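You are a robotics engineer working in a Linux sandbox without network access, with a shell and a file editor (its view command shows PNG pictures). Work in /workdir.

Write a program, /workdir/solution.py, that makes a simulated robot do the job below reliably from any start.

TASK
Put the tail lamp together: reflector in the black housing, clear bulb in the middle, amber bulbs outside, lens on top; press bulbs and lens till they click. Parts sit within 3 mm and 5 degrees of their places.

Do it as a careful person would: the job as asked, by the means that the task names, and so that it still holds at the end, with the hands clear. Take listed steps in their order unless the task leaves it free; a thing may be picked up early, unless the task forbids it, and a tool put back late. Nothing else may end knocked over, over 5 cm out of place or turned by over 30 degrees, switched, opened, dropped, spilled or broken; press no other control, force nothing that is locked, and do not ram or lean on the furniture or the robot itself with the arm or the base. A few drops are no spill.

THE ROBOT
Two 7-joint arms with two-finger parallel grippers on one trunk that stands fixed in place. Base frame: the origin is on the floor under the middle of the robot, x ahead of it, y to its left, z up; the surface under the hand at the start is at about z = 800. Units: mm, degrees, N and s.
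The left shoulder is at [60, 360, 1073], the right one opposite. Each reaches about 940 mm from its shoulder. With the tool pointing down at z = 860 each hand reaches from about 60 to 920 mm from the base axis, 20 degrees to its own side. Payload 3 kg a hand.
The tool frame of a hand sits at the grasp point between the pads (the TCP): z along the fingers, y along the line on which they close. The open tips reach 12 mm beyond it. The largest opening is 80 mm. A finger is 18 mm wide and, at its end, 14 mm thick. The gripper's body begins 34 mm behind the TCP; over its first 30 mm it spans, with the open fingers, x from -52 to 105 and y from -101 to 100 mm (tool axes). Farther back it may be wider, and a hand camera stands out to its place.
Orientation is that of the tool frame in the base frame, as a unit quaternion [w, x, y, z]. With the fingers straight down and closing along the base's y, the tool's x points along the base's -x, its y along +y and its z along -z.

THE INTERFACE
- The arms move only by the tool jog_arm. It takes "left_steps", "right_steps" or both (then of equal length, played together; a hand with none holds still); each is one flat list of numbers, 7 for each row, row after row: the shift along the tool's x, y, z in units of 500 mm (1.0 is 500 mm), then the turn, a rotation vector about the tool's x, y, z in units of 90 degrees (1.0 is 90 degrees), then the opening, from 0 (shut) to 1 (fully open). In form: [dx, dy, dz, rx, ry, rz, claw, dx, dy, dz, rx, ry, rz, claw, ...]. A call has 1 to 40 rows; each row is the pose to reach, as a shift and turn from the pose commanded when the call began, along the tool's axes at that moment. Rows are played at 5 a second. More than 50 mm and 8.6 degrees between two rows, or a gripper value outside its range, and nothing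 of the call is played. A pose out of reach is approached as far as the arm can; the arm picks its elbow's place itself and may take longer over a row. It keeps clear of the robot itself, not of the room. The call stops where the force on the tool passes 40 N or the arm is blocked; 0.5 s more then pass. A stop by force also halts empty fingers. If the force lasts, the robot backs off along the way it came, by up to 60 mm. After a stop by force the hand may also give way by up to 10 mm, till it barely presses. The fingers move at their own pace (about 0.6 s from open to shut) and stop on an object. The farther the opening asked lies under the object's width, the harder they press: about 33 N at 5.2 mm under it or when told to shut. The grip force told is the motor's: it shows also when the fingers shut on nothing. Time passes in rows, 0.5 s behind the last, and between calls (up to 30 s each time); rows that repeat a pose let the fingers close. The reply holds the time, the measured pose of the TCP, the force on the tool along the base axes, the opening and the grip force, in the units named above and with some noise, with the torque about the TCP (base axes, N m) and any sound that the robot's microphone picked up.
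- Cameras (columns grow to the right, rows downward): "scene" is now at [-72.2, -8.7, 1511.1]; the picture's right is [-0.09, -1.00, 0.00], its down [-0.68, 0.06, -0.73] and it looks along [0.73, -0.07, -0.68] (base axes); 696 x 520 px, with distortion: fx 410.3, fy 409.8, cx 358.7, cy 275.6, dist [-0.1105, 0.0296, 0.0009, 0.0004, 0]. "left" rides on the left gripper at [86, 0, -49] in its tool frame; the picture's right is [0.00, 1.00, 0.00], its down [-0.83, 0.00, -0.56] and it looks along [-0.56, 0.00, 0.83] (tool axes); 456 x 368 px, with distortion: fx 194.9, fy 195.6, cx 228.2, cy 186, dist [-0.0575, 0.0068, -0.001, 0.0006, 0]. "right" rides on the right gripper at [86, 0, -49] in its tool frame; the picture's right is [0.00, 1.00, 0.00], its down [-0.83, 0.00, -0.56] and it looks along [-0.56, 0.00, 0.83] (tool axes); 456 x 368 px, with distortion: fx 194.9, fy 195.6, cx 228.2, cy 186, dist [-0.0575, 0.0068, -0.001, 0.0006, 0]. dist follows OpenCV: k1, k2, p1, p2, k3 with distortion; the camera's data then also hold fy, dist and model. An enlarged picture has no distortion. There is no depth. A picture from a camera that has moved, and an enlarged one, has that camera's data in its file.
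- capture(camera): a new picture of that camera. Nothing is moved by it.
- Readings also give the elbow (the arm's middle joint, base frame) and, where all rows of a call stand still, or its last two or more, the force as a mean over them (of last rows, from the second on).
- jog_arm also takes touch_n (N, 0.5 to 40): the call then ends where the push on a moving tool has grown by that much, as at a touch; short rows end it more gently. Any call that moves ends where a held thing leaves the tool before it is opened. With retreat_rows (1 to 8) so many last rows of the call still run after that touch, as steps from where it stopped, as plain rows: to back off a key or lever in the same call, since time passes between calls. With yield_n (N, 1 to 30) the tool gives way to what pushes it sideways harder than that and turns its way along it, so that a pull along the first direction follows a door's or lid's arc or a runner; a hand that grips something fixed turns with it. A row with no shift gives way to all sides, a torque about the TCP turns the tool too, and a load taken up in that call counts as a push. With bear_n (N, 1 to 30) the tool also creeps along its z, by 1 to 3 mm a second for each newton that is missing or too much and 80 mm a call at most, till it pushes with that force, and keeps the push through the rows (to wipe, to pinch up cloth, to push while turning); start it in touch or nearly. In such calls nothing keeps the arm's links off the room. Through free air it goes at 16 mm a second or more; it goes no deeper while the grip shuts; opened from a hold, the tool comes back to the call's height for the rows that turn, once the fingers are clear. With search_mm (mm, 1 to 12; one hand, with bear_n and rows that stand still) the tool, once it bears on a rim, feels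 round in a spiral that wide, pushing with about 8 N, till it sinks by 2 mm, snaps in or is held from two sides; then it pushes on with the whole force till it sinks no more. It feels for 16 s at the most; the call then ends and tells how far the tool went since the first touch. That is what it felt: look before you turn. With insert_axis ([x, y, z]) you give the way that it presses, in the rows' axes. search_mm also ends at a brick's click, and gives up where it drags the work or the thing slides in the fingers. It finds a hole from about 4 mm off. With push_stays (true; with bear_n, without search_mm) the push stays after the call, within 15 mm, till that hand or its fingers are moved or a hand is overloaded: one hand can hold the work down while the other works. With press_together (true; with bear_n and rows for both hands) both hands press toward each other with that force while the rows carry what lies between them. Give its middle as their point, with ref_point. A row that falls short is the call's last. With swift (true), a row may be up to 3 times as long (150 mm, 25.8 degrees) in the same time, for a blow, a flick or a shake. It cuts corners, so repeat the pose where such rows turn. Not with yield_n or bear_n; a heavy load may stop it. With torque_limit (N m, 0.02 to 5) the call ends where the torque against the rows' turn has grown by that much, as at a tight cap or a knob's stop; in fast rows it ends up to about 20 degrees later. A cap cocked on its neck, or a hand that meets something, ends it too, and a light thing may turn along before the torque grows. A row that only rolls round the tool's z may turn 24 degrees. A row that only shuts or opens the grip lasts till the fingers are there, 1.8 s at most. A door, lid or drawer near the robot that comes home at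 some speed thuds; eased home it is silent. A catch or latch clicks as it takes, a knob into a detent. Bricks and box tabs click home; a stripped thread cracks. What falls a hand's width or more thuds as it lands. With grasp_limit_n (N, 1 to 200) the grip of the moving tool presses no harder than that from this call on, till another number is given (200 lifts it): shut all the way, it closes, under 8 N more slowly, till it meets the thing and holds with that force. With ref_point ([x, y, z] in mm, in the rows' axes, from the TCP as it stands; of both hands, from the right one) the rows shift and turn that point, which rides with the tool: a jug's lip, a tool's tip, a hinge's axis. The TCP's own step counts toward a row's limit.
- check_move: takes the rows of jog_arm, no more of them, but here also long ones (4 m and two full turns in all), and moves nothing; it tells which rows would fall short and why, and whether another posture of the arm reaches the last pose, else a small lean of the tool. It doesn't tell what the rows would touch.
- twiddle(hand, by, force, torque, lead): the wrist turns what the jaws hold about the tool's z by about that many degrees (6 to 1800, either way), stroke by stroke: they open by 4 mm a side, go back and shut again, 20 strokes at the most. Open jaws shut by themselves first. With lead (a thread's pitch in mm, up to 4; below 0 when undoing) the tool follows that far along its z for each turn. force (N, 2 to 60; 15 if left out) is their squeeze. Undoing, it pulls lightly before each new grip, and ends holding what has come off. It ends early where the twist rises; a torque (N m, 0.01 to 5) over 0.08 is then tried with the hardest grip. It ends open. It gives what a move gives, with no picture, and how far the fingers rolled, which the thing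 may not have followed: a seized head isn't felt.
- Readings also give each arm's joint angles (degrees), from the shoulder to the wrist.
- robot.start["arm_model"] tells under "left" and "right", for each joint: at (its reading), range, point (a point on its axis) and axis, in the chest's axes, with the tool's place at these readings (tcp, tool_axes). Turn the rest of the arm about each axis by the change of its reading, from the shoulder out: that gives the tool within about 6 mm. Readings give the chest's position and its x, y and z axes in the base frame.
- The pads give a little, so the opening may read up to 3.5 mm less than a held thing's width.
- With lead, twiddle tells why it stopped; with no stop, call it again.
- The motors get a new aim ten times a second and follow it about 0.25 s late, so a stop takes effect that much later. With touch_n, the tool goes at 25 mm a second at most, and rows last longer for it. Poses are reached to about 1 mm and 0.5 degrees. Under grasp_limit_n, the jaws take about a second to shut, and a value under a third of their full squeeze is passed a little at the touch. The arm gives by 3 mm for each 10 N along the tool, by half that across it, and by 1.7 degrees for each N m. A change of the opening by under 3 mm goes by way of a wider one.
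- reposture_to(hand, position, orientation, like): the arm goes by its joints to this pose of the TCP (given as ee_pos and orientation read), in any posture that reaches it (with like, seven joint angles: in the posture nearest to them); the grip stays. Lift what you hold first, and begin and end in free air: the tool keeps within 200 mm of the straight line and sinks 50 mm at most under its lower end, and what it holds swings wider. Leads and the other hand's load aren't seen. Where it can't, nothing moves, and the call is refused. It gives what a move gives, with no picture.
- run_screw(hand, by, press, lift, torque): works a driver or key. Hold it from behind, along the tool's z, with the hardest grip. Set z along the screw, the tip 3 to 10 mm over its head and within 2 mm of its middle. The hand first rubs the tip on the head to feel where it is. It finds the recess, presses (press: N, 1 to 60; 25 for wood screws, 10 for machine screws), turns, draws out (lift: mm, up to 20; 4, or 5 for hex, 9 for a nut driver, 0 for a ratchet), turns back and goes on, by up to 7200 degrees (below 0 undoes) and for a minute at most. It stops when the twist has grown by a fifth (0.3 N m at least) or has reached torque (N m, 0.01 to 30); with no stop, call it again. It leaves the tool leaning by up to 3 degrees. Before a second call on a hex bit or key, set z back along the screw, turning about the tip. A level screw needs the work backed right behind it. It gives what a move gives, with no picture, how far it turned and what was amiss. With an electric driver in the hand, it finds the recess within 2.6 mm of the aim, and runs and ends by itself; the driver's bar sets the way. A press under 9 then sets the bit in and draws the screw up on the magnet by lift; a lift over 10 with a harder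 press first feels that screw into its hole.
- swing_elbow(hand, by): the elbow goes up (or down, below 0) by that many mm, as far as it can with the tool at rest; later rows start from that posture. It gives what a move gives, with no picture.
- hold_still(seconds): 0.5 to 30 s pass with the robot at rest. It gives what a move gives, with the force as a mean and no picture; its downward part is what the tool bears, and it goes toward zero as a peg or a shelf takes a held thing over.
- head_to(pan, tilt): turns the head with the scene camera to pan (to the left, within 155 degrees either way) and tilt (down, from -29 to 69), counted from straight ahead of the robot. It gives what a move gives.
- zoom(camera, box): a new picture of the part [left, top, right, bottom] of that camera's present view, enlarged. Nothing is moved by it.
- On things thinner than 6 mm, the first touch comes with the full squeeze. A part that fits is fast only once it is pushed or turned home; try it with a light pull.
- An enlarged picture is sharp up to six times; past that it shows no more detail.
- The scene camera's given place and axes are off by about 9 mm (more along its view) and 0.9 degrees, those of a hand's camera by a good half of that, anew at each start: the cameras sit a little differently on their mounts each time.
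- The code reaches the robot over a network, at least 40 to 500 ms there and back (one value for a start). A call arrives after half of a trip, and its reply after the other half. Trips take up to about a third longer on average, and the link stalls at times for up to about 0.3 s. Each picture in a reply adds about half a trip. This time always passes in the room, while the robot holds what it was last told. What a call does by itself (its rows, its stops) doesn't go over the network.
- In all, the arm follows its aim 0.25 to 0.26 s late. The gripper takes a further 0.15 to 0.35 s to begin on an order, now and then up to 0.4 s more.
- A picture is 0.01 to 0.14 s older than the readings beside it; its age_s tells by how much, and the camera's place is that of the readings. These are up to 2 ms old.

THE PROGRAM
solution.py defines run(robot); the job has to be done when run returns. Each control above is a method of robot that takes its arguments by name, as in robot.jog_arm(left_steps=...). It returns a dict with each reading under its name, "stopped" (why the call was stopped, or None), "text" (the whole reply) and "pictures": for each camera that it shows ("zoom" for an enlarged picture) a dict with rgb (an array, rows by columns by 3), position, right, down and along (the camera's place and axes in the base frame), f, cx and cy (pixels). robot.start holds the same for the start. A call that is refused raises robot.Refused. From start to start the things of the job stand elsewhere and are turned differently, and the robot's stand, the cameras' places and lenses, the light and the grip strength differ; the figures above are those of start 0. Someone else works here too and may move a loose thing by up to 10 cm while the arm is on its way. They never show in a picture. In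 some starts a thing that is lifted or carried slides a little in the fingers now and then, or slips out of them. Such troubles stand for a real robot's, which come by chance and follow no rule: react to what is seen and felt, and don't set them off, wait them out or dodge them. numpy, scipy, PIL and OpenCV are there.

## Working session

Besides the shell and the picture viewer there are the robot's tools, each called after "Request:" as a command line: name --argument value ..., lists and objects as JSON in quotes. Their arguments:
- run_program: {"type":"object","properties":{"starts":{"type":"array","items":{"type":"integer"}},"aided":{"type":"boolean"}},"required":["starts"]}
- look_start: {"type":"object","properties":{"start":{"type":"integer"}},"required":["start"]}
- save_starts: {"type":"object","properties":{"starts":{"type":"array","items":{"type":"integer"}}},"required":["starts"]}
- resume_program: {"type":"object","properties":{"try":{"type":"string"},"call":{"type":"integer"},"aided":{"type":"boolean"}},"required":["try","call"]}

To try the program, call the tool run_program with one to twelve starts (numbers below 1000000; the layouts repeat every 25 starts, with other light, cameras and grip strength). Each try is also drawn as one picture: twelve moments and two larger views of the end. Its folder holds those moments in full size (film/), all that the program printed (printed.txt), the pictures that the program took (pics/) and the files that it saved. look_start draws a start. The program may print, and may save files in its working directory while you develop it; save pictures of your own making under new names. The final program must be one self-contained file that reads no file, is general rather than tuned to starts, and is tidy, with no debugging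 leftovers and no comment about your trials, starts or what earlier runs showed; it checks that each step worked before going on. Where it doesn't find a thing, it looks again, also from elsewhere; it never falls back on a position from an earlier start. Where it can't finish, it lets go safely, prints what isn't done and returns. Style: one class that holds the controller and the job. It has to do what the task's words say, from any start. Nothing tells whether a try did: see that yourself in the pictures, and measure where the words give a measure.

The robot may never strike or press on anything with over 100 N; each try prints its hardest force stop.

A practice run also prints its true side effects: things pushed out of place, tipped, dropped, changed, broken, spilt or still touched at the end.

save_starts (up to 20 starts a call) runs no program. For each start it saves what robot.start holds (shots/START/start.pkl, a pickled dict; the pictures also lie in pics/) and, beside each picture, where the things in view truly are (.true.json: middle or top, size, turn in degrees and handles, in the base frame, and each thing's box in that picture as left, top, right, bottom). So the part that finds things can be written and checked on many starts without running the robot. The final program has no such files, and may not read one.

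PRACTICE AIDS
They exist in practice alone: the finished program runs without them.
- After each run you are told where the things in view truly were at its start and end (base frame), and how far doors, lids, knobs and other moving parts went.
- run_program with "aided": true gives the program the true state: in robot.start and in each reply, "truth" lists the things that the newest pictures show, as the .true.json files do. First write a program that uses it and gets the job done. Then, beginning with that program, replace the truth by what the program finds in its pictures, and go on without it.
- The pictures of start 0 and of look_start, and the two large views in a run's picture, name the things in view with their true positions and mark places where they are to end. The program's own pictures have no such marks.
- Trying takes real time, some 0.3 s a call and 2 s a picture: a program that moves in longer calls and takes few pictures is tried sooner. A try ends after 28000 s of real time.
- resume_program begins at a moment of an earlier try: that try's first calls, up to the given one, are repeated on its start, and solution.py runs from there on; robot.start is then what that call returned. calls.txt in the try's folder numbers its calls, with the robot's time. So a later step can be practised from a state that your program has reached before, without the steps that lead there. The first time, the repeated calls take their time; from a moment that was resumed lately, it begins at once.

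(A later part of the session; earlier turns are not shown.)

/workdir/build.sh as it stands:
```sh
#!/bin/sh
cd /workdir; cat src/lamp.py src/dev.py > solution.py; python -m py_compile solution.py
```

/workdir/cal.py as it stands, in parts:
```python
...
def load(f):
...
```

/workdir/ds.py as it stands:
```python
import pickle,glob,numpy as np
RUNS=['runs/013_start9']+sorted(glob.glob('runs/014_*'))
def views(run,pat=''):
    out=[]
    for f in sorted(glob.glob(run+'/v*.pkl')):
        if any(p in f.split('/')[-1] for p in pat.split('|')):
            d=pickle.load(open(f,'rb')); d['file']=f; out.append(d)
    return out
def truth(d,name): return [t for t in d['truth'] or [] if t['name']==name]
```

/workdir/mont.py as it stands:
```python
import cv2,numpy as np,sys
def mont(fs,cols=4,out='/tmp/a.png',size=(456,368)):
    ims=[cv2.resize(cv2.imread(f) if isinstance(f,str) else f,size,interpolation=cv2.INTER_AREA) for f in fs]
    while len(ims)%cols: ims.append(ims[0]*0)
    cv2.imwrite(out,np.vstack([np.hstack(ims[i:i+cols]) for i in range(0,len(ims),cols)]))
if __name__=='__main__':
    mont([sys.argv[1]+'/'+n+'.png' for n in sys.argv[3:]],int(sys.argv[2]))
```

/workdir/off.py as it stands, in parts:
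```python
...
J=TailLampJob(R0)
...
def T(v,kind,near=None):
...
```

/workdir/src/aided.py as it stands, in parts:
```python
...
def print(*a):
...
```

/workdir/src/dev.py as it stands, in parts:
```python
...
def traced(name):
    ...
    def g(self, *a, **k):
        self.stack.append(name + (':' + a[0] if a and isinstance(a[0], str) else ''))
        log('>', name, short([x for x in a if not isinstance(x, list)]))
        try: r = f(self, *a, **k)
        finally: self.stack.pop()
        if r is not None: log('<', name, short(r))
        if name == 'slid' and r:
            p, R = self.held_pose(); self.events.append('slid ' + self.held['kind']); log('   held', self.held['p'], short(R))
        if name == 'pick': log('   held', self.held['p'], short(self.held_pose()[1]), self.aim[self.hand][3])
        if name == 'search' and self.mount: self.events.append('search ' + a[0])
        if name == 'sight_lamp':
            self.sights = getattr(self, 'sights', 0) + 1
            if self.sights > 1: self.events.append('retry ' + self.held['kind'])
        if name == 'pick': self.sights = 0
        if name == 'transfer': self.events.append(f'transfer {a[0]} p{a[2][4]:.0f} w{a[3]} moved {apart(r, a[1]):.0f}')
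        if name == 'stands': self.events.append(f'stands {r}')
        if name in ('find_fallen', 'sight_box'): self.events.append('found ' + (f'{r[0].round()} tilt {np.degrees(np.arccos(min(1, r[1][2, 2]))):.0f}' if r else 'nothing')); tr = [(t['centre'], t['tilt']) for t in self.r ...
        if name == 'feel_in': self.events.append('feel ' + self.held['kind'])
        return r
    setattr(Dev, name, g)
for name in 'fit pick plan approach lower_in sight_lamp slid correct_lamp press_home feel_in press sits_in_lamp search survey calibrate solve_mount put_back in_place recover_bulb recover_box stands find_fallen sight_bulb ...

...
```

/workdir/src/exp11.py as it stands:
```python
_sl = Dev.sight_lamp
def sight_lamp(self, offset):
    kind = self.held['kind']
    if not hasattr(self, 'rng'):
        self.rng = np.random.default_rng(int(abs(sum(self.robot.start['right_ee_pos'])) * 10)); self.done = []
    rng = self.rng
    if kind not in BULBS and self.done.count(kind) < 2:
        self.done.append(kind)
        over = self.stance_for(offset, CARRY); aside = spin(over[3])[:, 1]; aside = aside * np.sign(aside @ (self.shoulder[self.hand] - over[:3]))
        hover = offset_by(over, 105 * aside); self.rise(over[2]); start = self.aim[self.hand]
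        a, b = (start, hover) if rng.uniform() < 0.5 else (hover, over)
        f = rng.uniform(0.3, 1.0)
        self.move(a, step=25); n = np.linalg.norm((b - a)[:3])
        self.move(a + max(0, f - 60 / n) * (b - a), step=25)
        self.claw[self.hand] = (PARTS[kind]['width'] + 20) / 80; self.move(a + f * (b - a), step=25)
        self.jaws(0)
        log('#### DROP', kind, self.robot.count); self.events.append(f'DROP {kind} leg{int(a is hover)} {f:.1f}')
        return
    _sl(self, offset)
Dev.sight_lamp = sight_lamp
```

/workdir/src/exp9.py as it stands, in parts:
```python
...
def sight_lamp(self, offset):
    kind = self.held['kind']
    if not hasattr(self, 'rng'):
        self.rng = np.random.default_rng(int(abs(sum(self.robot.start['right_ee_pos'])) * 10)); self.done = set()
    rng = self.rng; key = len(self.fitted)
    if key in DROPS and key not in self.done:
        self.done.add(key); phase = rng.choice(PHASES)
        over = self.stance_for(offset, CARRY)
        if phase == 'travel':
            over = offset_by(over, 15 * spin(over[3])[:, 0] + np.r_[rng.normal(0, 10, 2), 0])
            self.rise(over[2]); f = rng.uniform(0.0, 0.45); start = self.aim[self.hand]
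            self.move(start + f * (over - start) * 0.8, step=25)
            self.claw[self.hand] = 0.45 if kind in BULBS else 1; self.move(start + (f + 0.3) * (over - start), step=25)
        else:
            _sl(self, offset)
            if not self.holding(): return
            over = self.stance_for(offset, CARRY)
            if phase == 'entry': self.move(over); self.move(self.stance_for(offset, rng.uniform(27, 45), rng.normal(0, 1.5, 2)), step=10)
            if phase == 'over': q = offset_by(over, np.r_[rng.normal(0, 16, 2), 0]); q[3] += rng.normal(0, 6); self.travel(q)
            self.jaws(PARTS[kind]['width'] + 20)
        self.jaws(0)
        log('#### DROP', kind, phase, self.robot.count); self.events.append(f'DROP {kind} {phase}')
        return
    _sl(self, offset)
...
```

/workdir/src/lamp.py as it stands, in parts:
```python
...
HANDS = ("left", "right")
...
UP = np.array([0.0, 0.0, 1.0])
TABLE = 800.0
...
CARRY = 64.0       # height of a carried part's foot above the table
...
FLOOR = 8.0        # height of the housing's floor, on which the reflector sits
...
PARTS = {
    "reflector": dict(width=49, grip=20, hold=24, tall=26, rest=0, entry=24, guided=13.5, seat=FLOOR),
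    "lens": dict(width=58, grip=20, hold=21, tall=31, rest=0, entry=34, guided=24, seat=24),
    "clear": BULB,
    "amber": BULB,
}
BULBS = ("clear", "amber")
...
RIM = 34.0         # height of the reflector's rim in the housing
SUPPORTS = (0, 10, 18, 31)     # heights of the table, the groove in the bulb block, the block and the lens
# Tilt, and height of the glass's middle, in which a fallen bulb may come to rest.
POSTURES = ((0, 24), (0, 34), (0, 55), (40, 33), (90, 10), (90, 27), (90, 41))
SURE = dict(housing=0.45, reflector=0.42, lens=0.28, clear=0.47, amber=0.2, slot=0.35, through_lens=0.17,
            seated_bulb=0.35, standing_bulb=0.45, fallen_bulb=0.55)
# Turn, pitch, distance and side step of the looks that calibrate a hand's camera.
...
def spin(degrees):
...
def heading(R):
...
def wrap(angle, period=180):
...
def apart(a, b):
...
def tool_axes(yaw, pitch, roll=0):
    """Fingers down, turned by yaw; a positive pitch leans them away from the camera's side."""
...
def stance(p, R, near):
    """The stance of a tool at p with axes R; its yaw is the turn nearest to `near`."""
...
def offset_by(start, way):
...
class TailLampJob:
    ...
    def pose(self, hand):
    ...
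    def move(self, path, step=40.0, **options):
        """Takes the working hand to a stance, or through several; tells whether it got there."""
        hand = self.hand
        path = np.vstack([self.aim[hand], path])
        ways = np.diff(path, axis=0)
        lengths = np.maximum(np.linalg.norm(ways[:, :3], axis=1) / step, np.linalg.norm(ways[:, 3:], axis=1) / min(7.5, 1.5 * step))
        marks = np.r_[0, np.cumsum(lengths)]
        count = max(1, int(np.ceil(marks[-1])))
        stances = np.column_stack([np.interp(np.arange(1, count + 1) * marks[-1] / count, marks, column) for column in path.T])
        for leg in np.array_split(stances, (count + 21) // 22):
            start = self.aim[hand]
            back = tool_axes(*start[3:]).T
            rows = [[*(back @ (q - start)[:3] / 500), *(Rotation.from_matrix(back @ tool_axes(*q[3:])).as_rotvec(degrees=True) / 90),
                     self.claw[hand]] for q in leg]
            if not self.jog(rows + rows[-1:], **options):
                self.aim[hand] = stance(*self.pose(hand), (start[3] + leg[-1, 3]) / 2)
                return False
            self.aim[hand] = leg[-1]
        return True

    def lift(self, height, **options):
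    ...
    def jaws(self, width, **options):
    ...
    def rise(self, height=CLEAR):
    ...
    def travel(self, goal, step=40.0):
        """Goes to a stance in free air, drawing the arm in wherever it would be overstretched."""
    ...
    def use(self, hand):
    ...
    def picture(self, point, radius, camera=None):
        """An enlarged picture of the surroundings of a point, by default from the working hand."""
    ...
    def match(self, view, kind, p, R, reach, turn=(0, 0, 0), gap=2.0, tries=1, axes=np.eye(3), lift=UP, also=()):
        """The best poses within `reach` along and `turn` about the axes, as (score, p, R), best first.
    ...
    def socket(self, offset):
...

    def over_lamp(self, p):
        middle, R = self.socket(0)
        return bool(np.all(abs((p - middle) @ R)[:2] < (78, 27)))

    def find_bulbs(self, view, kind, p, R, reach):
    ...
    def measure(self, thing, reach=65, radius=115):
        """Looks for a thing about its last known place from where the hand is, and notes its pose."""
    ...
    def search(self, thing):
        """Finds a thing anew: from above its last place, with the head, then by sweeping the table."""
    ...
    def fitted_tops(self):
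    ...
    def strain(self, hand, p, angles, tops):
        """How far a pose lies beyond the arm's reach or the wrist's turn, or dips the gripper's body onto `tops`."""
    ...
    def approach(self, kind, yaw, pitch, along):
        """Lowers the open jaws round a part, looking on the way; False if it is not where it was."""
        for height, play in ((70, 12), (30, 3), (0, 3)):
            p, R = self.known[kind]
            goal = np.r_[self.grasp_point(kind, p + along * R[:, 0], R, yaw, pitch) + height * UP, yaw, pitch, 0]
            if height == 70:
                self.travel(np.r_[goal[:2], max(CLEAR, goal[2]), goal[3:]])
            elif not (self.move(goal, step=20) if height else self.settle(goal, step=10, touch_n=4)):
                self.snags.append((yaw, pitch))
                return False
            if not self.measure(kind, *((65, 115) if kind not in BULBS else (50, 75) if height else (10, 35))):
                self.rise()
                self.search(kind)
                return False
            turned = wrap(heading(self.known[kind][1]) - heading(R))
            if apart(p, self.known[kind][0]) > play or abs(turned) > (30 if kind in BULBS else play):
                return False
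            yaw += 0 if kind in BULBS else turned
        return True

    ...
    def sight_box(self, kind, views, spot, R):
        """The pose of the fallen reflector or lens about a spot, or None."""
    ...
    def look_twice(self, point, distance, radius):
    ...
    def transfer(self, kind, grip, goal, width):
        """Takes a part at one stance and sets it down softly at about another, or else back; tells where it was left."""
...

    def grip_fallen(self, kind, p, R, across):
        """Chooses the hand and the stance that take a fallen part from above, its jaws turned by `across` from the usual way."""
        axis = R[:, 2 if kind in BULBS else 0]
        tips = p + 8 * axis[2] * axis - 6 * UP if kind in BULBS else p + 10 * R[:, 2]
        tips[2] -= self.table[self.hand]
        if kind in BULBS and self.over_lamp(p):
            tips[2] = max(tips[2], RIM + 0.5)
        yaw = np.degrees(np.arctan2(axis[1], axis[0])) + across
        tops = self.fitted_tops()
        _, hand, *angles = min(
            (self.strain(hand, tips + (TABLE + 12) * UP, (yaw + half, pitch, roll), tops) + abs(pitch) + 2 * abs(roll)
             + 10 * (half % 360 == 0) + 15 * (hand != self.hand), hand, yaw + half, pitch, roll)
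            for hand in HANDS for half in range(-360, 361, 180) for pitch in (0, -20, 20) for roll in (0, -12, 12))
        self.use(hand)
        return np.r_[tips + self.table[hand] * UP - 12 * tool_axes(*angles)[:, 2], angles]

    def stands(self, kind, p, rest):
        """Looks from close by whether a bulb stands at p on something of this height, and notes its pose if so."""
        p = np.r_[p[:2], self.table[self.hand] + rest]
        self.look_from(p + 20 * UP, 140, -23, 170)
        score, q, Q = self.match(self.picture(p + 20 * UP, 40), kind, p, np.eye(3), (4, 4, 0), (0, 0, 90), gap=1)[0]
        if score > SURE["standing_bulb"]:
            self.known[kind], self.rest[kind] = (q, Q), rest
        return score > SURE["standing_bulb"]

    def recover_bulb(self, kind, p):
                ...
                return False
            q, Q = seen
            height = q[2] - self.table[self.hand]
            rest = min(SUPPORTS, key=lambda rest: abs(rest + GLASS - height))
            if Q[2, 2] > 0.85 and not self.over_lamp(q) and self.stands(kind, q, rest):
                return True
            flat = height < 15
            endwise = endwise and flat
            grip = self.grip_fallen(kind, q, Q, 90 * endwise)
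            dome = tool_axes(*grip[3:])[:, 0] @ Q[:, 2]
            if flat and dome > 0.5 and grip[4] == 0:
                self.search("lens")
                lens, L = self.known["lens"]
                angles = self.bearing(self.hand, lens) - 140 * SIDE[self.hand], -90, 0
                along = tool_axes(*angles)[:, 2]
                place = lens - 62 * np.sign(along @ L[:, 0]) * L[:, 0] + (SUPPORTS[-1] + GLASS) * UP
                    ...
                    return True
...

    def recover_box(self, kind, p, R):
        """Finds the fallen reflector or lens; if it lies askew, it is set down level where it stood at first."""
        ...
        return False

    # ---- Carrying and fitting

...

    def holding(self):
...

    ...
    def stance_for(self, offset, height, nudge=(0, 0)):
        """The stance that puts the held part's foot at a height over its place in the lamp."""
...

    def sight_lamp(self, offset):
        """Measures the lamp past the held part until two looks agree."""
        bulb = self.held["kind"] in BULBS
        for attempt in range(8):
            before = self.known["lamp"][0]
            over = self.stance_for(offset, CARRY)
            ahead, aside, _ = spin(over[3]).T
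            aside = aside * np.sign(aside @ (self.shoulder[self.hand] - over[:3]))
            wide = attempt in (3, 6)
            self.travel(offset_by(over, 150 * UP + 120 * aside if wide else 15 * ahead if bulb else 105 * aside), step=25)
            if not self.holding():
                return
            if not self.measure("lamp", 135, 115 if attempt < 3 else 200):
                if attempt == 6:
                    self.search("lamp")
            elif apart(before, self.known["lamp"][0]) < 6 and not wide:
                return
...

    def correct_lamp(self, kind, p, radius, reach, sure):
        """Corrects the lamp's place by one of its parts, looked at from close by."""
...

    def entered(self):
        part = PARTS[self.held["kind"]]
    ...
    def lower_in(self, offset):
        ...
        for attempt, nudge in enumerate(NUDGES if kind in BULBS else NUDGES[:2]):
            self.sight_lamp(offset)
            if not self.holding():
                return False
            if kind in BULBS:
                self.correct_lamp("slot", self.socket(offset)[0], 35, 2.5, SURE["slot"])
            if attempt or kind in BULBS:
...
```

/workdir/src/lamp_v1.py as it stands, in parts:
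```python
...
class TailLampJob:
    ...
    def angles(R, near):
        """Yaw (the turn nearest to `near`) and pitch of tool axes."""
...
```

```bash
cd /workdir && cp src/lamp.py src/lamp_v5.py && python - <<'E'
s=open('src/lamp.py').read()
def rep(a,b,n=1):
    global s
    assert s.count(a)==n,(s.count(a),a)
    s=s.replace(a,b)
def between(a,b,new):
    global s
    i=s.index(a); j=s.index(b,i); s=s[:i]+new+s[j:]

rep('''    def over_lamp(self, p):
        middle, R = self.socket(0)
        return bool(np.all(abs((p - middle) @ R)[:2] < (78, 27)))
''','''    def over_lamp(self, p, margin=0):
        middle, R = self.socket(0)
        return bool(np.all(abs((p - middle) @ R)[:2] - margin < (78, 27)))
''')

between('    def grip_fallen(','    def stands(','''    def reach_for(self, tips, yaw, normal=UP):
        """Chooses the hand and the stance that bring the fingertips to a point, as nearly against `normal` as is easy."""
        tips = tips - self.table[self.hand] * UP
        tops = self.fitted_tops()

        def cost(hand, *angles):
            lean = np.degrees(np.arccos(min(1, -normal @ tool_axes(*angles)[:, 2])))
            return (self.strain(hand, tips + (TABLE + 12) * UP, angles, tops) + lean + 0.5 * abs(angles[2])
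                    + 10 * (abs(wrap(angles[0] - yaw, 360)) < 90) + 15 * (hand != self.hand))

        hand, *angles = min(itertools.product(HANDS, yaw + np.arange(-360, 361, 180), range(-30, 31, 10), (0, -12, 12)),
                            key=lambda option: cost(*option))
        self.use(hand)
        return np.r_[tips + self.table[hand] * UP - 12 * tool_axes(*angles)[:, 2], angles]

''')
rep('''            grip = self.grip_fallen(kind, q, Q, 90 * endwise)
            dome = tool_axes(*grip[3:])[:, 0] @ Q[:, 2]
''','''            axis = Q[:, 2]
            tips = q + 8 * axis[2] * axis - 6 * UP
            if self.over_lamp(q):
                tips[2] = max(tips[2], self.table[self.hand] + RIM + 0.5)
            grip = self.reach_for(tips, np.degrees(np.arctan2(axis[1], axis[0])) + 90 * endwise)
            dome = tool_axes(*grip[3:])[:, 0] @ axis
''')
between('    def recover_box(','    # ---- Carrying','''    def drag_lens(self, p, R):
        """Draws the lens away from the lamp with the shut fingertips on its top; tells where it was left."""
        across = spin(heading(R))[:, 1]
        way = 30 * np.sign(across @ (p - self.socket(0)[0])) * across
        top = self.reach_for(p + PARTS["lens"]["tall"] * R[:, 2], heading(R))
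        self.jaws(0)
        self.travel(offset_by(top, 60 * UP))
        self.move(offset_by(top, 15 * UP), step=10, touch_n=3)
        self.lift(-25, step=2, touch_n=2)
        self.move(offset_by(self.aim[self.hand], way), step=2, bear_n=4)
        self.aim[self.hand] = stance(*self.pose(self.hand), top[3])
        self.rise()
        self.jaws(80)
        return p + way

    def recover_box(self, kind, p, R):
        """Finds the fallen reflector or lens, and gets it to lie level with room for the fingers beside it."""
        place, home = self.origin[kind]
        for _ in range(5):
            seen = self.sight_box(kind, self.look_twice(np.r_[p[:2], TABLE + 20], 260, 170), p, R)
            if not seen:
                return False
            p, R = seen
            level = R[2, 2] > 0.995 and p[2] < self.table[self.hand] + 5
            if kind == "lens":
                free = not any(self.over_lamp(p + side * R[:, 1], 14) for side in (-42, 42))
            else:
                free = apart(p, place) < 25
            if level and free:
                self.known[kind] = p, spin(heading(R))
                return True
            if kind == "lens" and (level or abs(R[2, 1]) > 0.35):
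                p = self.drag_lens(p, R)
            else:
                # The reflector is taken from inside, by its two partitions.
                across, width = (0, PARTS[kind]["width"]) if kind == "lens" else (90, PARTITIONS)
                grip = self.reach_for(p + 10 * R[:, 2], heading(R) + across, R[:, 2])
                pitch = -np.degrees(np.arcsin(tool_axes(*grip[3:])[:, 0] @ R[:, 2]))
                p = self.transfer(kind, grip, np.r_[place + 22 * UP, grip[3] + wrap(heading(home) - heading(R)), pitch, 0], width)
                R = spin(self.aim[self.hand][3] - across)
            R = spin(heading(R))
        return False

''')
rep('''SUPPORTS = (0,''','''PARTITIONS = 54.0  # distance over the reflector's two partitions
SUPPORTS = (0,''')
between('    def sight_lamp(','    def correct_lamp(','''    def sight_lamp(self, offset):
        """Measures the lamp past the held part, from higher up if need be; tells whether two looks agreed."""
        for up in (0, 0, 40, 130, 40, 0, 40):
            before = self.known["lamp"][0]
            over = self.stance_for(offset, CARRY)
            ahead, aside, _ = spin(over[3]).T
            aside = aside * np.sign(aside @ (self.shoulder[self.hand] - over[:3]))
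            way = 15 * ahead if self.held["kind"] in BULBS else (102 + 0.6 * up) * aside
            self.travel(offset_by(over, way + up * UP), step=25)
            if not self.holding():
                break
            if self.measure("lamp", 135, 115 + 0.6 * up) and apart(before, self.known["lamp"][0]) < 6 and up < 100:
                return True
        return False

''')
rep('''            self.sight_lamp(offset)
            if not self.holding():
                return False
''','''            if not self.sight_lamp(offset):
                return False
''')
rep('''                self.search(kind)
        raise RuntimeError(f"the {kind} part does not stay in the lamp")''','''                self.search(kind)
            self.search("lamp")
        raise RuntimeError(f"the {kind} part does not stay in the lamp")''')
open('src/lamp.py','w').write(s)
d=open('src/dev.py').read()
d=d.replace('grip_fallen transfer','reach_for transfer drag_lens').replace("        if name == 'stands':","        if name == 'drag_lens': self.events.append('drag')\n        if name == 'stands':")
open('src/dev.py','w').write(d)
for f in ('exp9','exp11'):
    e=open(f'src/{f}.py').read()
    e=e.replace("        return\n    _sl(self, offset)","        return False\n    return _sl(self, offset)").replace("if not self.holding(): return\n","if not self.holding(): return False\n").replace('105 * aside','102 * aside')
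    open(f'src/{f}.py','w').write(e)
E
cat src/lamp.py src/dev.py src/exp11.py > solution.py && python -m py_compile solution.py && tail -8 src/exp11.py src/exp9.py
```

```text
tail: option used in invalid context -- 8
```

Request:
run_program --starts '[245,253,264]' --aided true

```text
start 245: the program ran to its end; ended at 754 s after 422 calls; force stops 0; side effects: none; picture: runs/036_start245/film.png
truly, at the start (base frame, mm): tail lamp housing middle [737.0, -247.0, 812.0], turned -85.0 degrees; lamp reflector middle [600.0, -83.0, 813.0], turned -91.0 degrees; amber bulb middle [724.0, -76.0, 830.0], turned -105.0 degrees; clear bulb middle [713.0, -118.0, 830.0], turned -105.0 degrees; amber bulb middle [735.0, -33.0, 830.0], turned -105.0 degrees; tail lamp lens middle [639.0, -270.0, 815.0], turned -97.0 degrees; bulb block middle [724.0, -76.0, 809.0], turned -105.0 degrees; new spark plug middle [840.0, -403.0, 810.0], turned -82.0 degrees; used spark plug middle [840.0, -351.0, 810.0], turned -102.0 degrees; battery pack latch middle [844.0, -600.0, 831.0], turned to -0.0 degrees (shut 0.0, open 14.0); blue rag middle [866.0, -492.0, 803.0], its own corners [[794.0, -436.0, 803.0], [814.0, -564.0, 803.0], [940.0, -548.0, 805.0], [921.0, -420.0, 804.0]], 100% lying open; long engine bolt middle [839.0, -210.0, 808.0], turned -80.0 degrees; vice jaw middle [950.0, 44.0, 868.0], slid to 36.0 (shut 0.0, open 60.0)
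truly, at the end (base frame, mm): tail lamp housing middle [735.0, -316.0, 812.0], turned -86.0 degrees; lamp reflector middle [735.0, -315.0, 821.0], turned -86.0 degrees; amber bulb middle [738.0, -366.0, 829.0], turned -85.0 degrees; clear bulb middle [735.0, -316.0, 829.0], turned -86.0 degrees; amber bulb middle [731.0, -266.0, 829.0], turned -86.0 degrees; tail lamp lens middle [735.0, -316.0, 840.0], turned -86.0 degrees
truly, parts that move: battery pack latch turns from 0 (shut) to 14 (open) degrees: -0 at the start, -0 to -0 on the way, -0 at the end; vice jaw slides from 0 (shut) to 60 (open) mm: 36 at the start, 36 to 36 on the way, 36 at the end; spark plug tester button slides from 0 (shut) to 3 (open) mm: -0 at the start, -0 to -0 on the way, -0 at the end; contact arm of the spark plug tester turns from 0 (shut) to 108 (open) degrees: 108 at the start, 108 to 108 on the way, 108 at the end; vice handle turns from 0 (shut) to 5400 (open) degrees: 3240 at the start, 3240 to 3240 on the way, 3240 at the end
The tail lamp is together.
['DROP reflector leg1 1.0', 'found [ 709. -252.  824.] tilt 0 T([709.0, -252.0, 837.0], 0)', 'transfer reflector p0 w54.0 moved 203', 'found [598. -82. 800.] tilt 0 T([599.0, -82.0, 813.0], 0)', 'search lamp', 'DROP reflector leg1 0.4', 'found [ 640. -326.  832.] tilt 0 T([640.0, -326.0, 844.0], 0)', 'transfer reflector p0 w54.0 moved 247', 'found [598. -83. 800.] tilt 0 T([599.0, -82.0, 813.0], 0)', 'search lamp', 'DROP lens leg1 0.8', 'found [ 673. -324.  800.] tilt 0 T([675.0, -323.0, 815.0], 0)', 'drag', 'found [ 659. -325.  800.] tilt 0 T([660.0, -325.0, 815.0], 0)', 'drag', 'found [ 647. -326.  800.] tilt 0 T([647.0, -326.0, 815.0], 0)', 'search lamp', 'DROP lens leg0 0.8', 'found [ 637. -325.  800.] tilt 0 T([638.0, -325.0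, 815.0], 0)', 'search lamp', 'found [ 735. -320.  830.] tilt 4 T([736.0, -321.0, 844.0], 4)', 'transfer lens p4 w58 moved 109', 'found [ 637. -271.  800.] tilt 0 T([638.0, -270.0, 815.0], 0)', 'search lamp'] t=754 cpu=162 pics=114

start 253: the program ran to its end; ended at 575 s after 337 calls; force stops 0; side effects: none; picture: runs/036_start253/film.png
truly, at the start (base frame, mm): tail lamp housing middle [756.0, -69.0, 812.0], turned -101.0 degrees; lamp reflector middle [636.0, 86.0, 813.0], turned -85.0 degrees; amber bulb middle [817.0, 103.0, 830.0], turned -76.0 degrees; clear bulb middle [828.0, 60.0, 830.0], turned -76.0 degrees; amber bulb middle [806.0, 146.0, 830.0], turned -76.0 degrees; tail lamp lens middle [655.0, -141.0, 815.0], turned -96.0 degrees; new spark plug middle [890.0, -253.0, 810.0], turned -82.0 degrees; used spark plug middle [890.0, -201.0, 810.0], turned -102.0 degrees; blue rag middle [916.0, -342.0, 803.0], its own corners [[844.0, -286.0, 803.0], [864.0, -414.0, 803.0], [990.0, -398.0, 805.0], [971.0, -270.0, 804.0]], 100% lying open; battery pack latch middle [894.0, -450.0, 831.0], turned to -0.0 degrees (shut 0.0, open 14.0); long engine bolt middle [889.0, -60.0, 808.0], turned -80.0 degrees; wire brush middle [980.0, -150.0, 820.0], turned -87.0 degrees; bulb block middle [817.0, 103.0, 809.0], turned -76.0 degrees; battery pack middle [950.0, -450.0, 822.0], turned -90.0 degrees
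truly, at the end (base frame, mm): tail lamp housing middle [758.0, -70.0, 812.0], turned -102.0 degrees; lamp reflector middle [759.0, -71.0, 821.0], turned -102.0 degrees; amber bulb middle [748.0, -119.0, 829.0], turned -102.0 degrees; amber bulb middle [769.0, -22.0, 829.0], turned -101.0 degrees; tail lamp lens middle [758.0, -70.0, 840.0], turned -101.0 degrees
truly, parts that move: battery pack latch turns from 0 (shut) to 14 (open) degrees: -0 at the start, -0 to -0 on the way, -0 at the end; vice jaw slides from 0 (shut) to 60 (open) mm: 36 at the start, 36 to 36 on the way, 36 at the end; spark plug tester button slides from 0 (shut) to 3 (open) mm: -0 at the start, -0 to -0 on the way, -0 at the end; vice handle turns from 0 (shut) to 5400 (open) degrees: 3240 at the start, 3240 to 3240 on the way, 3240 at the end; contact arm of the spark plug tester turns from 0 (shut) to 108 (open) degrees: 108 at the start, 108 to 108 on the way, 108 at the end
The tail lamp is together.
['STOP stopped in row 6 (right hand): the held thing left the tool; the commanded pose ', 'DROP reflector leg1 1.0', 'found nothing T([633.0, 85.0, 813.0], 0)', 'search reflector', 'search lamp', 'DROP reflector leg1 0.8', 'found [712. -63. 826.] tilt 10 T([714.0, -62.0, 841.0], 9)', 'transfer reflector p-0 w54.0 moved 168', 'found [637.  84. 799.] tilt 0 T([636.0, 85.0, 813.0], 0)', 'search lamp', 'DROP lens leg0 0.6', 'found [ 655. -114.  799.] tilt 0 T([654.0, -113.0, 815.0], 0)', 'search lamp', 'DROP lens leg0 0.8', 'found [657. -73. 799.] tilt 0 T([656.0, -72.0, 815.0], 0)', 'search lamp'] t=575 cpu=124 pics=105

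start 264: the program ran to its end; ended at 756 s after 439 calls; force stops 0; side effects: none; picture: runs/036_start264/film.png
truly, at the start (base frame, mm): tail lamp housing middle [781.0, -107.0, 812.0], turned -101.0 degrees; lamp reflector middle [670.0, -14.0, 813.0], turned 112.0 degrees; amber bulb middle [810.0, 65.0, 830.0], turned -73.0 degrees; clear bulb middle [823.0, 23.0, 830.0], turned -73.0 degrees; amber bulb middle [798.0, 107.0, 830.0], turned -73.0 degrees; tail lamp lens middle [636.0, -220.0, 815.0], turned -86.0 degrees; bulb block middle [810.0, 65.0, 809.0], turned -73.0 degrees; used spark plug middle [890.0, -251.0, 810.0], turned -102.0 degrees; new spark plug middle [890.0, -303.0, 810.0], turned -82.0 degrees; vice jaw middle [1000.0, 144.0, 868.0], slid to 36.0 (shut 0.0, open 60.0); long engine bolt middle [889.0, -110.0, 808.0], turned -80.0 degrees; vice handle middle [1000.0, 153.0, 852.0], turned to 3240.0 degrees (shut 0.0, open 5400.0)
truly, at the end (base frame, mm): tail lamp housing middle [784.0, -111.0, 812.0], turned -101.0 degrees; lamp reflector middle [783.0, -111.0, 821.0], turned 79.0 degrees; amber bulb middle [774.0, -160.0, 829.0], turned -103.0 degrees; clear bulb middle [784.0, -111.0, 829.0], turned -101.0 degrees; amber bulb middle [793.0, -62.0, 829.0], turned -101.0 degrees; tail lamp lens middle [699.0, -102.0, 829.0], turned -108.0 degrees
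truly, parts that move: vice jaw slides from 0 (shut) to 60 (open) mm: 36 at the start, 36 to 36 on the way, 36 at the end; vice handle turns from 0 (shut) to 5400 (open) degrees: 3240 at the start, 3240 to 3240 on the way, 3240 at the end; battery pack latch turns from 0 (shut) to 14 (open) degrees: -0 at the start, -0 to -0 on the way, -0 at the end; spark plug tester button slides from 0 (shut) to 3 (open) mm: -0 at the start, -0 to -0 on the way, -0 at the end; contact arm of the spark plug tester turns from 0 (shut) to 108 (open) degrees: 108 at the start, 108 to 108 on the way, 108 at the end
Stopped: the lens part could not be picked. Not fitted: lens
['DROP reflector leg1 0.8', 'found [719. -98. 800.] tilt 0 T([720.0, -97.0, 813.0], 0)', 'transfer reflector p0 w54.0 moved 96', 'found [670. -16. 800.] tilt 0 T([671.0, -15.0, 813.0], 0)', 'search lamp', 'STOP stopped in row 6 (right hand): the held thing left the tool; the commanded pose ', 'DROP reflector leg1 0.8', 'found [694. -94. 800.] tilt 0 T([694.0, -93.0, 813.0], 0)', 'transfer reflector p0 w54.0 moved 82', 'found [669. -17. 800.] tilt 0 T([670.0, -16.0, 813.0], 0)', 'search lamp', 'slid reflector', 'slid amber', 'DROP lens leg1 1.0', 'found nothing T([699.0, -102.0, 829.0], 90)', 'search lens', 'search lamp', 'search lens', 'search lens', 'search lens', 'search lens', 'search lens', 'search lens', 'search lens', 'search lens', 'search lens', 'search lens', 'search lens', 'search lens'] t=756 cpu=208 pics=137
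```

```bash
cd /workdir && L=runs/036_start245/log.txt; n=$(grep -n "DROP lens" $L | tail -1 | cut -d: -f1); sed -n "$((n+50)),$((n+135))p" $L | cut -c1-200; grep -n "drag_lens" -A12 $L | cut -c1-200 | head -40
```

```text
< sight_lamp True
    604.4 r  [734.4, -317.4, 885.7] F [-0.2, 0.3, -0.4] M [0.02, 0.0, -0.02] op 57.8 17.5 q47 97.5 -87.4   
    606.0 r {'touch_n': 4} [734.6, -317.6, 865.5] F [0.8, -0.1, -1.3] M [-0.01, -0.03, 0.02] op 57.8 17.5 q47 97.5 -87.2   
> correct_lamp (reflector [ 733.52 -317.09  808.3 ] 110 5 0.17)
    pic 99 lower_in_correct_lamp:reflector
      match reflector (5, 5, 0) (0.21 [ 733.52 -321.54  808.3 ] yaw94.0) tilt0.0 []
> slid ()
    pic 100 lower_in_slid
      match lens (1, 2, 0) (0.43 [ 733.77 -317.24  844.2 ] yaw94.3) tilt0.3 []
      match lens (12, 2, 10) (0.45 [ 733.81 -317.81  844.8 ] yaw94.4) tilt0.3 []
< slid False
    607.9 r {'touch_n': 4} [734.1, -321.2, 857.4] F [0.6, 0.4, -1.0] M [0.03, 0.03, 0.01] op 57.8 17.7 q47 97.7 -87.4   
    609.0 r {'touch_n': 4} [734.1, -321.2, 857.5] F [-0.3, 0.1, -0.5] M [-0.01, 0.0, 0.0] op 57.8 17.8 q47 97.7 -87.4   
    610.0 r {'touch_n': 4} [734.2, -322.6, 858.4] F [-0.8, 0.0, -0.5] M [0.0, -0.03, 0.0] op 57.8 17.6 q47 97.2 -87.2   
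    611.0 r {'touch_n': 4} [734.2, -322.6, 858.5] F [-0.6, -0.4, 0.0] M [-0.01, 0.0, 0.0] op 57.8 17.4 q47 97.2 -87.2   
    612.0 r {'touch_n': 4} [735.0, -321.3, 857.6] F [-0.4, -0.1, -1.6] M [0.0, 0.0, 0.01] op 57.8 17.8 q47 97.4 -87.0   
    614.4 r {'touch_n': 4} [735.4, -321.6, 850.5] F [-0.2, -0.1, 0.0] M [0.04, 0.0, -0.01] op 57.8 18.2 q47 97.2 -87.4 stopped in row 9 (right hand): the force  
< lower_in True
> press ()
    615.6 r  [734.9, -321.5, 850.6] F [0.2, 0.8, 2.0] M [0.17, 0.08, 0.0] op 57.8 17.6 q47 97.3 -87.3   
    616.9 r  [735.1, -321.5, 850.4] F [-1.1, -0.6, 5.7] M [0.22, 0.09, 0.01] op 57.8 17.0 q47 97.2 -87.3   
    618.1 r  [735.2, -321.5, 850.4] F [-1.5, -0.3, 7.8] M [0.2, 0.1, 0.07] op 57.8 17.5 q47 97.1 -87.3   
    619.3 r  [735.4, -321.5, 850.4] F [-3.0, -0.6, 9.9] M [0.16, 0.12, 0.01] op 57.8 17.3 q47 97.1 -87.3   
    620.6 r  [735.6, -321.5, 850.4] F [-4.2, -0.3, 12.5] M [0.15, 0.17, 0.07] op 57.8 17.9 q47 97.0 -87.3   
    621.8 r  [735.9, -321.5, 850.3] F [-5.5, -0.8, 15.1] M [0.1, 0.19, -0.02] op 57.8 17.7 q47 96.9 -87.2   
    623.0 r  [736.0, -321.7, 850.2] F [-3.7, -1.0, 17.9] M [0.01, 0.24, -0.03] op 57.8 17.5 q47 97.0 -87.2   
    624.2 r  [736.3, -321.7, 850.1] F [-4.6, 0.0, 19.8] M [0.0, 0.22, 0.02] op 57.8 17.2 q47 97.0 -87.2   
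    626.3 r  [736.1, -321.8, 850.2] F [0.2, -0.7, 0.2] M [-0.01, -0.04, 0.01] op 71.9 0.2 q47 97.1 -87.2   
> sits_in_lamp (lens 0)
    628.1 r  [733.5, -321.2, 900.2] F [0.1, 0.0, 0.5] M [-0.03, -0.02, 0.0] op 71.9 0.1 q47 97.5 -87.4   
    629.4 r  [732.5, -321.2, 924.9] F [-0.2, 0.7, 0.6] M [0.03, 0.02, 0.01] op 71.9 0.1 q47 97.3 -88.0   
    pic 101 fit:lens_sits_in_lamp:lens
      match lens (8, 8, 8) (0.63 [ 735.36 -320.16  829.65] yaw93.9) tilt4.0 []
< sits_in_lamp False
> recover_box (lens [ 735.47 -321.27  828.8 ] yaw94.0)
    633.5 r  [726.0, -314.4, 996.5] F [0.4, 0.3, 0.1] M [-0.02, 0.0, 0.01] op 71.9 0.0 q47 110.7 -115.3   
    pic 102 fit:lens_recover_box:lens
    637.2 r  [715.1, -350.0, 992.4] F [0.5, -0.8, 0.2] M [-0.02, -0.01, 0.01] op 71.9 0.2 q47 93.6 -47.5   
    pic 103 fit:lens_recover_box:lens
> sight_box (lens [ 735.47 -321.27  828.8 ] yaw94.0)
      match lens (120, 120, 0) (0.24 [ 736.65 -320.03  800.3 ] yaw93.8) tilt0.0 [0.16, 0.11]
      match lens (48, 48, 24) (0.61 [ 734.52 -320.06  829.81] yaw93.9) tilt4.4 []
< sight_box ([ 734.52 -320.06  829.81] yaw93.9)
   TRUTH [([736.0, -321.0, 844.0], 4)]
> reach_for ([ 735.02 -320.64  839.78] 93.90 [ 0.05 -0.06  1.  ])
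< reach_for [ 735.02 -320.64  851.78  -86.1     0.      0.  ]
> transfer (lens [ 735.02 -320.64  851.78  -86.1     0.      0.  ] [ 638.46 -269.95  822.3   -97.76    3.53    0.  ] 58)
    668.8 r  [715.1, -349.9, 992.4] F [0.0, 0.3, -0.4] M [0.0, 0.0, 0.0] op 73.8 0.0 q47 93.6 -47.6   
    673.5 r  [734.7, -320.1, 902.1] F [0.3, -0.2, -0.2] M [0.03, -0.01, 0.01] op 73.8 0.1 q47 96.7 81.5   
    675.7 r {'touch_n': 3} [735.1, -320.8, 867.7] F [-0.2, -0.1, -0.3] M [-0.01, -0.01, -0.01] op 73.8 0.1 q47 97.3 80.7   
    677.5 r {'touch_n': 3} [735.4, -320.6, 851.5] F [0.3, 0.5, 1.0] M [-0.01, -0.02, -0.01] op 73.8 0.1 q47 97.3 80.4   
    679.4 r {'grasp_limit_n': 20} [735.3, -320.8, 851.3] F [0.3, -0.9, 0.9] M [0.02, 0.01, 0.01] op 57.9 16.3 q47 97.2 80.8   
    681.8 r  [734.3, -321.7, 912.2] F [-0.5, -0.1, -0.7] M [-0.01, 0.02, 0.02] op 57.9 16.7 q47 97.0 81.9   
    683.8 r  [639.7, -270.7, 899.7] F [0.3, 0.2, -1.0] M [0.01, 0.02, -0.02] op 57.9 16.7 q47 118.3 102.5   
    686.7 r {'touch_n': 3} [637.7, -270.6, 846.9] F [-0.4, 0.8, -0.6] M [-0.01, 0.02, 0.02] op 57.9 16.5 q47 119.2 100.1   
    691.2 r {'touch_n': 1.5} [637.8, -270.0, 829.5] F [-0.4, -0.3, -0.2] M [0.03, 0.0, 0.02] op 57.9 16.7 q47 118.9 99.5   
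    693.4 r {'touch_n': 1.5} [637.8, -270.4, 822.4] F [0.2, -0.4, -0.9] M [-0.05, -0.02, -0.01] op 57.9 16.3 q47 118.7 99.3 stopped in row 8 (right hand): the force  
    695.1 r  [637.9, -270.4, 822.4] F [0.9, 0.0, 0.0] M [0.0, -0.03, 0.0] op 63.0 0.0 q47 118.7 99.3   
    696.1 r  [637.9, -270.4, 822.4] F [-0.7, 0.7, 0.0] M [0.05, 0.04, -0.02] op 71.8 0.1 q47 118.7 99.3   
    698.5 r  [638.1, -268.7, 939.9] F [-0.1, -0.3, -0.1] M [0.03, -0.01, 0.0] op 71.8 0.0 q47 118.0 103.8   
< transfer [ 637.8 -270.4  822.4]
    702.8 r  [633.4, -266.4, 968.1] F [0.0, -0.4, -0.5] M [0.0, 0.0, 0.04] op 71.8 0.0 q47 109.8 -15.8   
    707.0 r  [628.3, -264.0, 996.8] F [0.5, -0.6, 0.0] M [0.02, 0.0, 0.02] op 71.8 0.1 q47 130.2 -112.9   
    pic 104 fit:lens_recover_box:lens
    710.6 r  [619.3, -300.4, 992.0] F [-0.3, 0.4, -0.1] M [0.0, 0.04, 0.0] op 71.8 0.0 q47 116.3 -47.3   
    pic 105 fit:lens_recover_box:lens
> sight_box (lens [ 637.8 -270.4  822.4] yaw-97.7)
      match lens (120, 120, 0) (0.57 [ 637.29 -270.65  800.3 ] yaw-98.0) tilt0.0 []
< sight_box ([ 637.29 -270.65  800.3 ] yaw-98.0)
   TRUTH [([638.0, -270.0, 815.0], 0)]
< recover_box True
> search (lamp)
    715.2 r  [715.9, -350.0, 980.9] F [-0.5, 0.0, 0.1] M [-0.04, 0.0, 0.01] op 71.8 0.0 q47 94.7 -55.0   
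    pic 106 fit:lens_search:lamp
      match reflector (135, 135, 0) (0.64 [ 734.37 -316.71  808.3 ] yaw94.1) tilt0.0 [0.44, 0.28]
      match reflector (6, 6, 0) (0.64 [ 734.4  -316.64  808.3 ] yaw94.1) tilt0.0 []
> pick (lens 0)
> plan (lens 0)
< plan (right 81.97 0 94.14)
    718.3 r  [715.9, -350.2, 980.9] F [-0.4, 0.2, -0.7] M [0.01, -0.01, 0.01] op 73.9 0.1 q47 94.8 -55.0   
> approach (lens 81.97 0 0)
    719.9 r  [638.6, -270.6, 899.9] F [-1.7, 0.2, 0.7] M [-0.02, 0.02, 0.01] op 73.9 0.1 q47 119.6 -73.3   
    pic 107 pick:lens_approach:lens
      match lens (65, 65, 0) (0.60 [ 637.46 -270.57  800.3 ] yaw-97.9) tilt0.0 [0.15]
      match lens (6, 6, 0) (0.60 [ 637.52 -270.65  800.3 ] yaw-97.8) tilt0.0 []
    722.1 r  [636.6, -269.3, 851.1] F [-0.2, -0.3, 0.0] M [-0.01, -0.01, -0.03] op 73.9 0.2 q47 120.0 -74.2   
644:> drag_lens ([ 673.31 -323.64  800.3 ] yaw94.0)
645-> reach_for ([ 673.31 -323.64  831.3 ] 94.02)
646-< reach_for [ 673.31 -323.64  843.3   -85.98    0.      0.  ]
647-    477.2 r  [691.1, -346.2, 992.5] F [-0.6, 0.3, 0.4] M [0.0, 0.0, -0.01] op 0.1 0.0 q47 99.9 -48.2   
648-    481.9 r  [673.8, -323.7, 903.8] F [0.4, -1.2, -1.2] M [-0.02, -0.01, -0.03] op 0.1 0.1 q47 112.5 80.7   
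649-    484.5 r {'touch_n': 3} [673.5, -324.2, 859.2] F [-0.7, 0.1, -0.9] M [-0.02, 0.01, 0.02] op 0.1 0.1 q47 112.8 78.5   
650-    487.1 r {'touch_n': 2} [672.3, -323.7, 843.4] F [-0.3, -0.4, 0.4] M [0.02, 0.0, 0.03] op 0.1 0.1 q47 112.9 77.9 stopped in row 10 (right hand): the forc  
651-    490.9 r {'bear_n': 4} [643.1, -325.5, 843.4] F [0.9, 0.0, 3.0] M [-0.02, 0.0, 0.0] op 0.1 0.1 q47 119.6 77.8   
652-    492.5 r  [643.1, -325.5, 898.0] F [-0.2, 0.2, 0.2] M [-0.01, 0.03, 0.01] op 0.1 0.1 q47 119.6 80.5   
653-    494.0 r  [643.2, -325.4, 898.0] F [0.8, 0.4, 0.0] M [0.02, 0.02, -0.01] op 79.7 0.3 q47 119.6 80.5   
654:< drag_lens [ 643.38 -325.75  800.3 ]
655-    498.0 r  [638.6, -323.2, 948.2] F [0.0, 0.5, -0.1] M [-0.02, -0.03, -0.05] op 79.7 0.1 q47 109.8 -25.5   
656-    501.8 r  [635.0, -319.9, 994.9] F [0.0, 0.0, -0.4] M [0.01, 0.02, 0.05] op 79.7 0.2 q47 130.2 -112.9   
657-    pic 82 fit:lens_recover_box:lens
658-    505.5 r  [621.1, -354.6, 992.0] F [0.2, -0.3, -0.2] M [-0.01, -0.02, 0.02] op 79.7 0.1 q47 117.3 -47.7   
659-    pic 83 fit:lens_recover_box:lens
660-> sight_box (lens [ 643.38 -325.75  800.3 ] yaw94.0)
661-      match lens (120, 120, 0) (0.60 [ 659.14 -325.15  800.3 ] yaw93.5) tilt0.0 [0.18]
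662-< sight_box ([ 659.14 -325.15  800.3 ] yaw93.5)
663-   TRUTH [([660.0, -325.0, 815.0], 0)]
664:> drag_lens ([ 659.14 -325.15  800.3 ] yaw93.5)
665-> reach_for ([ 659.14 -325.15  831.3 ] 93.51)
666-< reach_for [ 659.14 -325.15  843.3   -86.49    0.      0.  ]
667-    513.3 r  [621.1, -354.5, 992.0] F [-0.4, -0.6, 0.0] M [-0.01, 0.01, 0.01] op 0.0 0.4 q47 117.3 -47.7   
668-    517.9 r  [659.3, -323.5, 903.8] F [-0.3, -0.7, 0.7] M [-0.02, 0.04, 0.01] op 0.0 0.5 q47 115.7 82.6   
669-    520.5 r {'touch_n': 3} [659.1, -327.0, 858.5] F [-0.2, 0.1, -0.3] M [0.01, -0.04, -0.02] op 0.0 0.2 q47 116.0 80.5   
670-    523.1 r {'touch_n': 2} [659.7, -326.5, 843.3] F [0.2, -0.4, 0.1] M [-0.01, 0.01, 0.01] op 0.0 0.6 q47 115.7 80.0 stopped in row 10 (right hand): the forc  
671-    527.1 r {'bear_n': 4} [629.2, -327.8, 843.4] F [1.0, -0.1, 3.1] M [-0.01, -0.03, -0.01] op 0.0 0.2 q47 122.6 80.1   
672-    528.7 r  [628.7, -328.2, 898.8] F [-0.8, 0.0, -0.5] M [0.0, 0.01, -0.01] op 0.0 0.3 q47 122.7 82.7   
673-    530.1 r  [628.8, -328.2, 898.7] F [0.5, 0.4, 0.1] M [0.02, 0.02, 0.03] op 79.9 0.0 q47 122.7 82.7   
674:< drag_lens [ 629.19 -326.99  800.3 ]
675-    534.2 r  [624.3, -324.6, 948.0] F [0.5, 0.6, 0.8] M [-0.01, -0.02, 0.03] op 79.9 0.1 q47 113.3 -24.6   
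676-    538.0 r  [619.7, -321.9, 994.4] F [0.1, -0.1, 0.0] M [-0.01, 0.02, -0.01] op 79.9 0.1 q47 133.2 -111.9   
677-    pic 84 fit:lens_recover_box:lens
678-    541.6 r  [608.6, -353.4, 993.6] F [-1.2, -0.1, -0.4] M [-0.02, -0.02, -0.02] op 79.9 0.0 q47 119.7 -47.2   
679-    pic 85 fit:lens_recover_box:lens
680-> sight_box (lens [ 629.19 -326.99  800.3 ] yaw93.5)
681-      match lens (120, 120, 0) (0.59 [ 646.89 -325.81  800.3 ] yaw93.3) tilt0.0 []
682-< sight_box ([ 646.89 -325.81  800.3 ] yaw93.3)
683-   TRUTH [([647.0, -326.0, 815.0], 0)]
```

```bash
cd /workdir && cat > t31.py <<'E'
from off import *
for f in sorted(glob.glob('runs/0[23]*/w*correct_lamp:reflector.pkl')):
    d=pickle.load(open(f,'rb')); d['view'].update(rgb=d['view']['picture']['rgb'],logs={}); v=d['view']
    p,R=d['known']['lamp']; p=np.r_[p[:2],d['table'][d['hand']]+FLOOR]
    t=T(d,'housing'); 
    s,q,_=J.match(v,'reflector',p,R,(5,5,0),gap=1.2)[0]
    s2,q2,_=J.match(v,'reflector',p,R,(2,2,0),gap=1.2)[0]
    print(f[5:23],'prior',((p-t[0])@R)[:2].round(1) if t else None,'corr',((q-p)@R)[:2].round(1),round(s,2),'corr2',((q2-p)@R)[:2].round(1),round(s2,2))
E
python t31.py
```

```text
020_start205/w063_ prior [ 0.6 -0.8] corr [-0.1  0. ] 0.36 corr2 [-0.1  0. ] 0.36
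020_start212/w069_ prior [-0.2  1.7] corr [ 0.3 -0.5] 0.34 corr2 [ 0.3 -0.5] 0.34
020_start217/w061_ prior [-0.6 -0. ] corr [0.2 0.2] 0.22 corr2 [0.2 0.2] 0.22
020_start218/w074_ prior [-0.6  0.9] corr [ 0.3 -0.5] 0.35 corr2 [ 0.3 -0.5] 0.35
020_start219/w076_ prior [0.2 0.2] corr [ 0.1 -0.3] 0.31 corr2 [ 0.1 -0.3] 0.31
020_start220/w068_ prior [0.3 0.8] corr [-0.4 -0.1] 0.42 corr2 [-0.4 -0.1] 0.42
020_start221/w069_ prior [ 0.4 -1.3] corr [-0.2  0.8] 0.26 corr2 [-0.2  0.8] 0.26
020_start222/w064_ prior [0.5 0.5] corr [-0.1 -0.1] 0.34 corr2 [-0.1 -0.1] 0.34
020_start223/w072_ prior [0.5 0.8] corr [-0.1 -0.2] 0.4 corr2 [-0.1 -0.2] 0.4
020_start224/w086_ prior [-1.1 -0.7] corr [ 0.1 -0.3] 0.34 corr2 [ 0.1 -0.3] 0.34
024_start212/w074_ prior [0.8 0.6] corr [-0.1  0.2] 0.39 corr2 [-0.1  0.2] 0.39
024_start218/w061_ prior [-0.3  1.5] corr [-0.1 -0.2] 0.34 corr2 [-0.1 -0.2] 0.34
024_start223/w069_ prior [1.4 1.3] corr [0.3 0.1] 0.4 corr2 [0.3 0.1] 0.4
024_start224/w061_ prior [-0.3 -1.3] corr [ 0.3 -0.1] 0.33 corr2 [ 0.3 -0.1] 0.33
025_start217/w074_ prior [-0.3 -0.2] corr [-4.9  0.6] 0.24 corr2 [-0.3  0.5] 0.21
025_start222/w063_ prior [-0.9  1. ] corr [-0.1  0.2] 0.29 corr2 [-0.1  0.2] 0.29
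025_start223/w069_ prior [1.8 1.2] corr [0. 0.] 0.43 corr2 [0. 0.] 0.43
026_start222/w101_ prior [-0.8  1. ] corr [-0.1  0. ] 0.31 corr2 [-0.1  0. ] 0.31
032_start243/w079_ prior [-0.1  1.2] corr [ 0.3 -0. ] 0.29 corr2 [ 0.3 -0. ] 0.29
034_start241/w086_ prior [ 1.  -0.4] corr [-0.8  0.2] 0.36 corr2 [-0.8  0.2] 0.36
035_start250/w101_ prior [0.8 0.4] corr [ 0.2 -0.3] 0.33 corr2 [ 0.2 -0.3] 0.33
036_start245/w099_ prior [-0.1  0.5] corr [-4.4  0.3] 0.21 corr2 [0.  0.4] 0.17
036_start245/w112_ prior [ 0.3 -0.4] corr [0.5 0.1] 0.2 corr2 [0.5 0.1] 0.2
036_start253/w103_ prior [-0.2 -0.8] corr [ 0.1 -0.1] 0.25 corr2 [ 0.1 -0.1] 0.25
```

```bash
cd /workdir && python - <<'E'
s=open('src/lamp.py').read()
def rep(a,b,n=1):
    global s
    assert s.count(a)==n,(s.count(a),a)
    s=s.replace(a,b)
def between(a,b,new):
    global s
    i=s.index(a); j=s.index(b,i); s=s[:i]+new+s[j:]
between('    def correct_lamp(','    def entered(','''    def sight_slot(self, offset):
        """Corrects the lamp's place by the slot of a socket, looked at from close by."""
        p, R = self.socket(offset)
        score, q, _ = self.match(self.picture(p + 20 * UP, 35), "slot", p, R, (2.5, 2.5, 0), gap=1.2)[0]
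        if score > SURE["slot"]:
            self.known["lamp"] = self.known["lamp"][0] + q - p, R

''')
rep('''self.correct_lamp("slot", self.socket(offset)[0], 35, 2.5, SURE["slot"])''','self.sight_slot(offset)')
rep('''                if kind == "lens":
                    self.correct_lamp("reflector", self.socket(0)[0] + FLOOR * UP, 110, 5, SURE["through_lens"])
''','')
rep('''slot=0.35, through_lens=0.17,
            seated''','''slot=0.35,
            seated''')
open('src/lamp.py','w').write(s)
d=open('src/dev.py').read().replace('correct_lamp','sight_slot'); open('src/dev.py','w').write(d)
E
(cat src/lamp.py src/dev.py src/exp9.py; echo "DROPS={1,2,3}; PHASES=['travel','travel','hover','entry']") > solution.py && python -m py_compile solution.py
```

```text
(no output)
```

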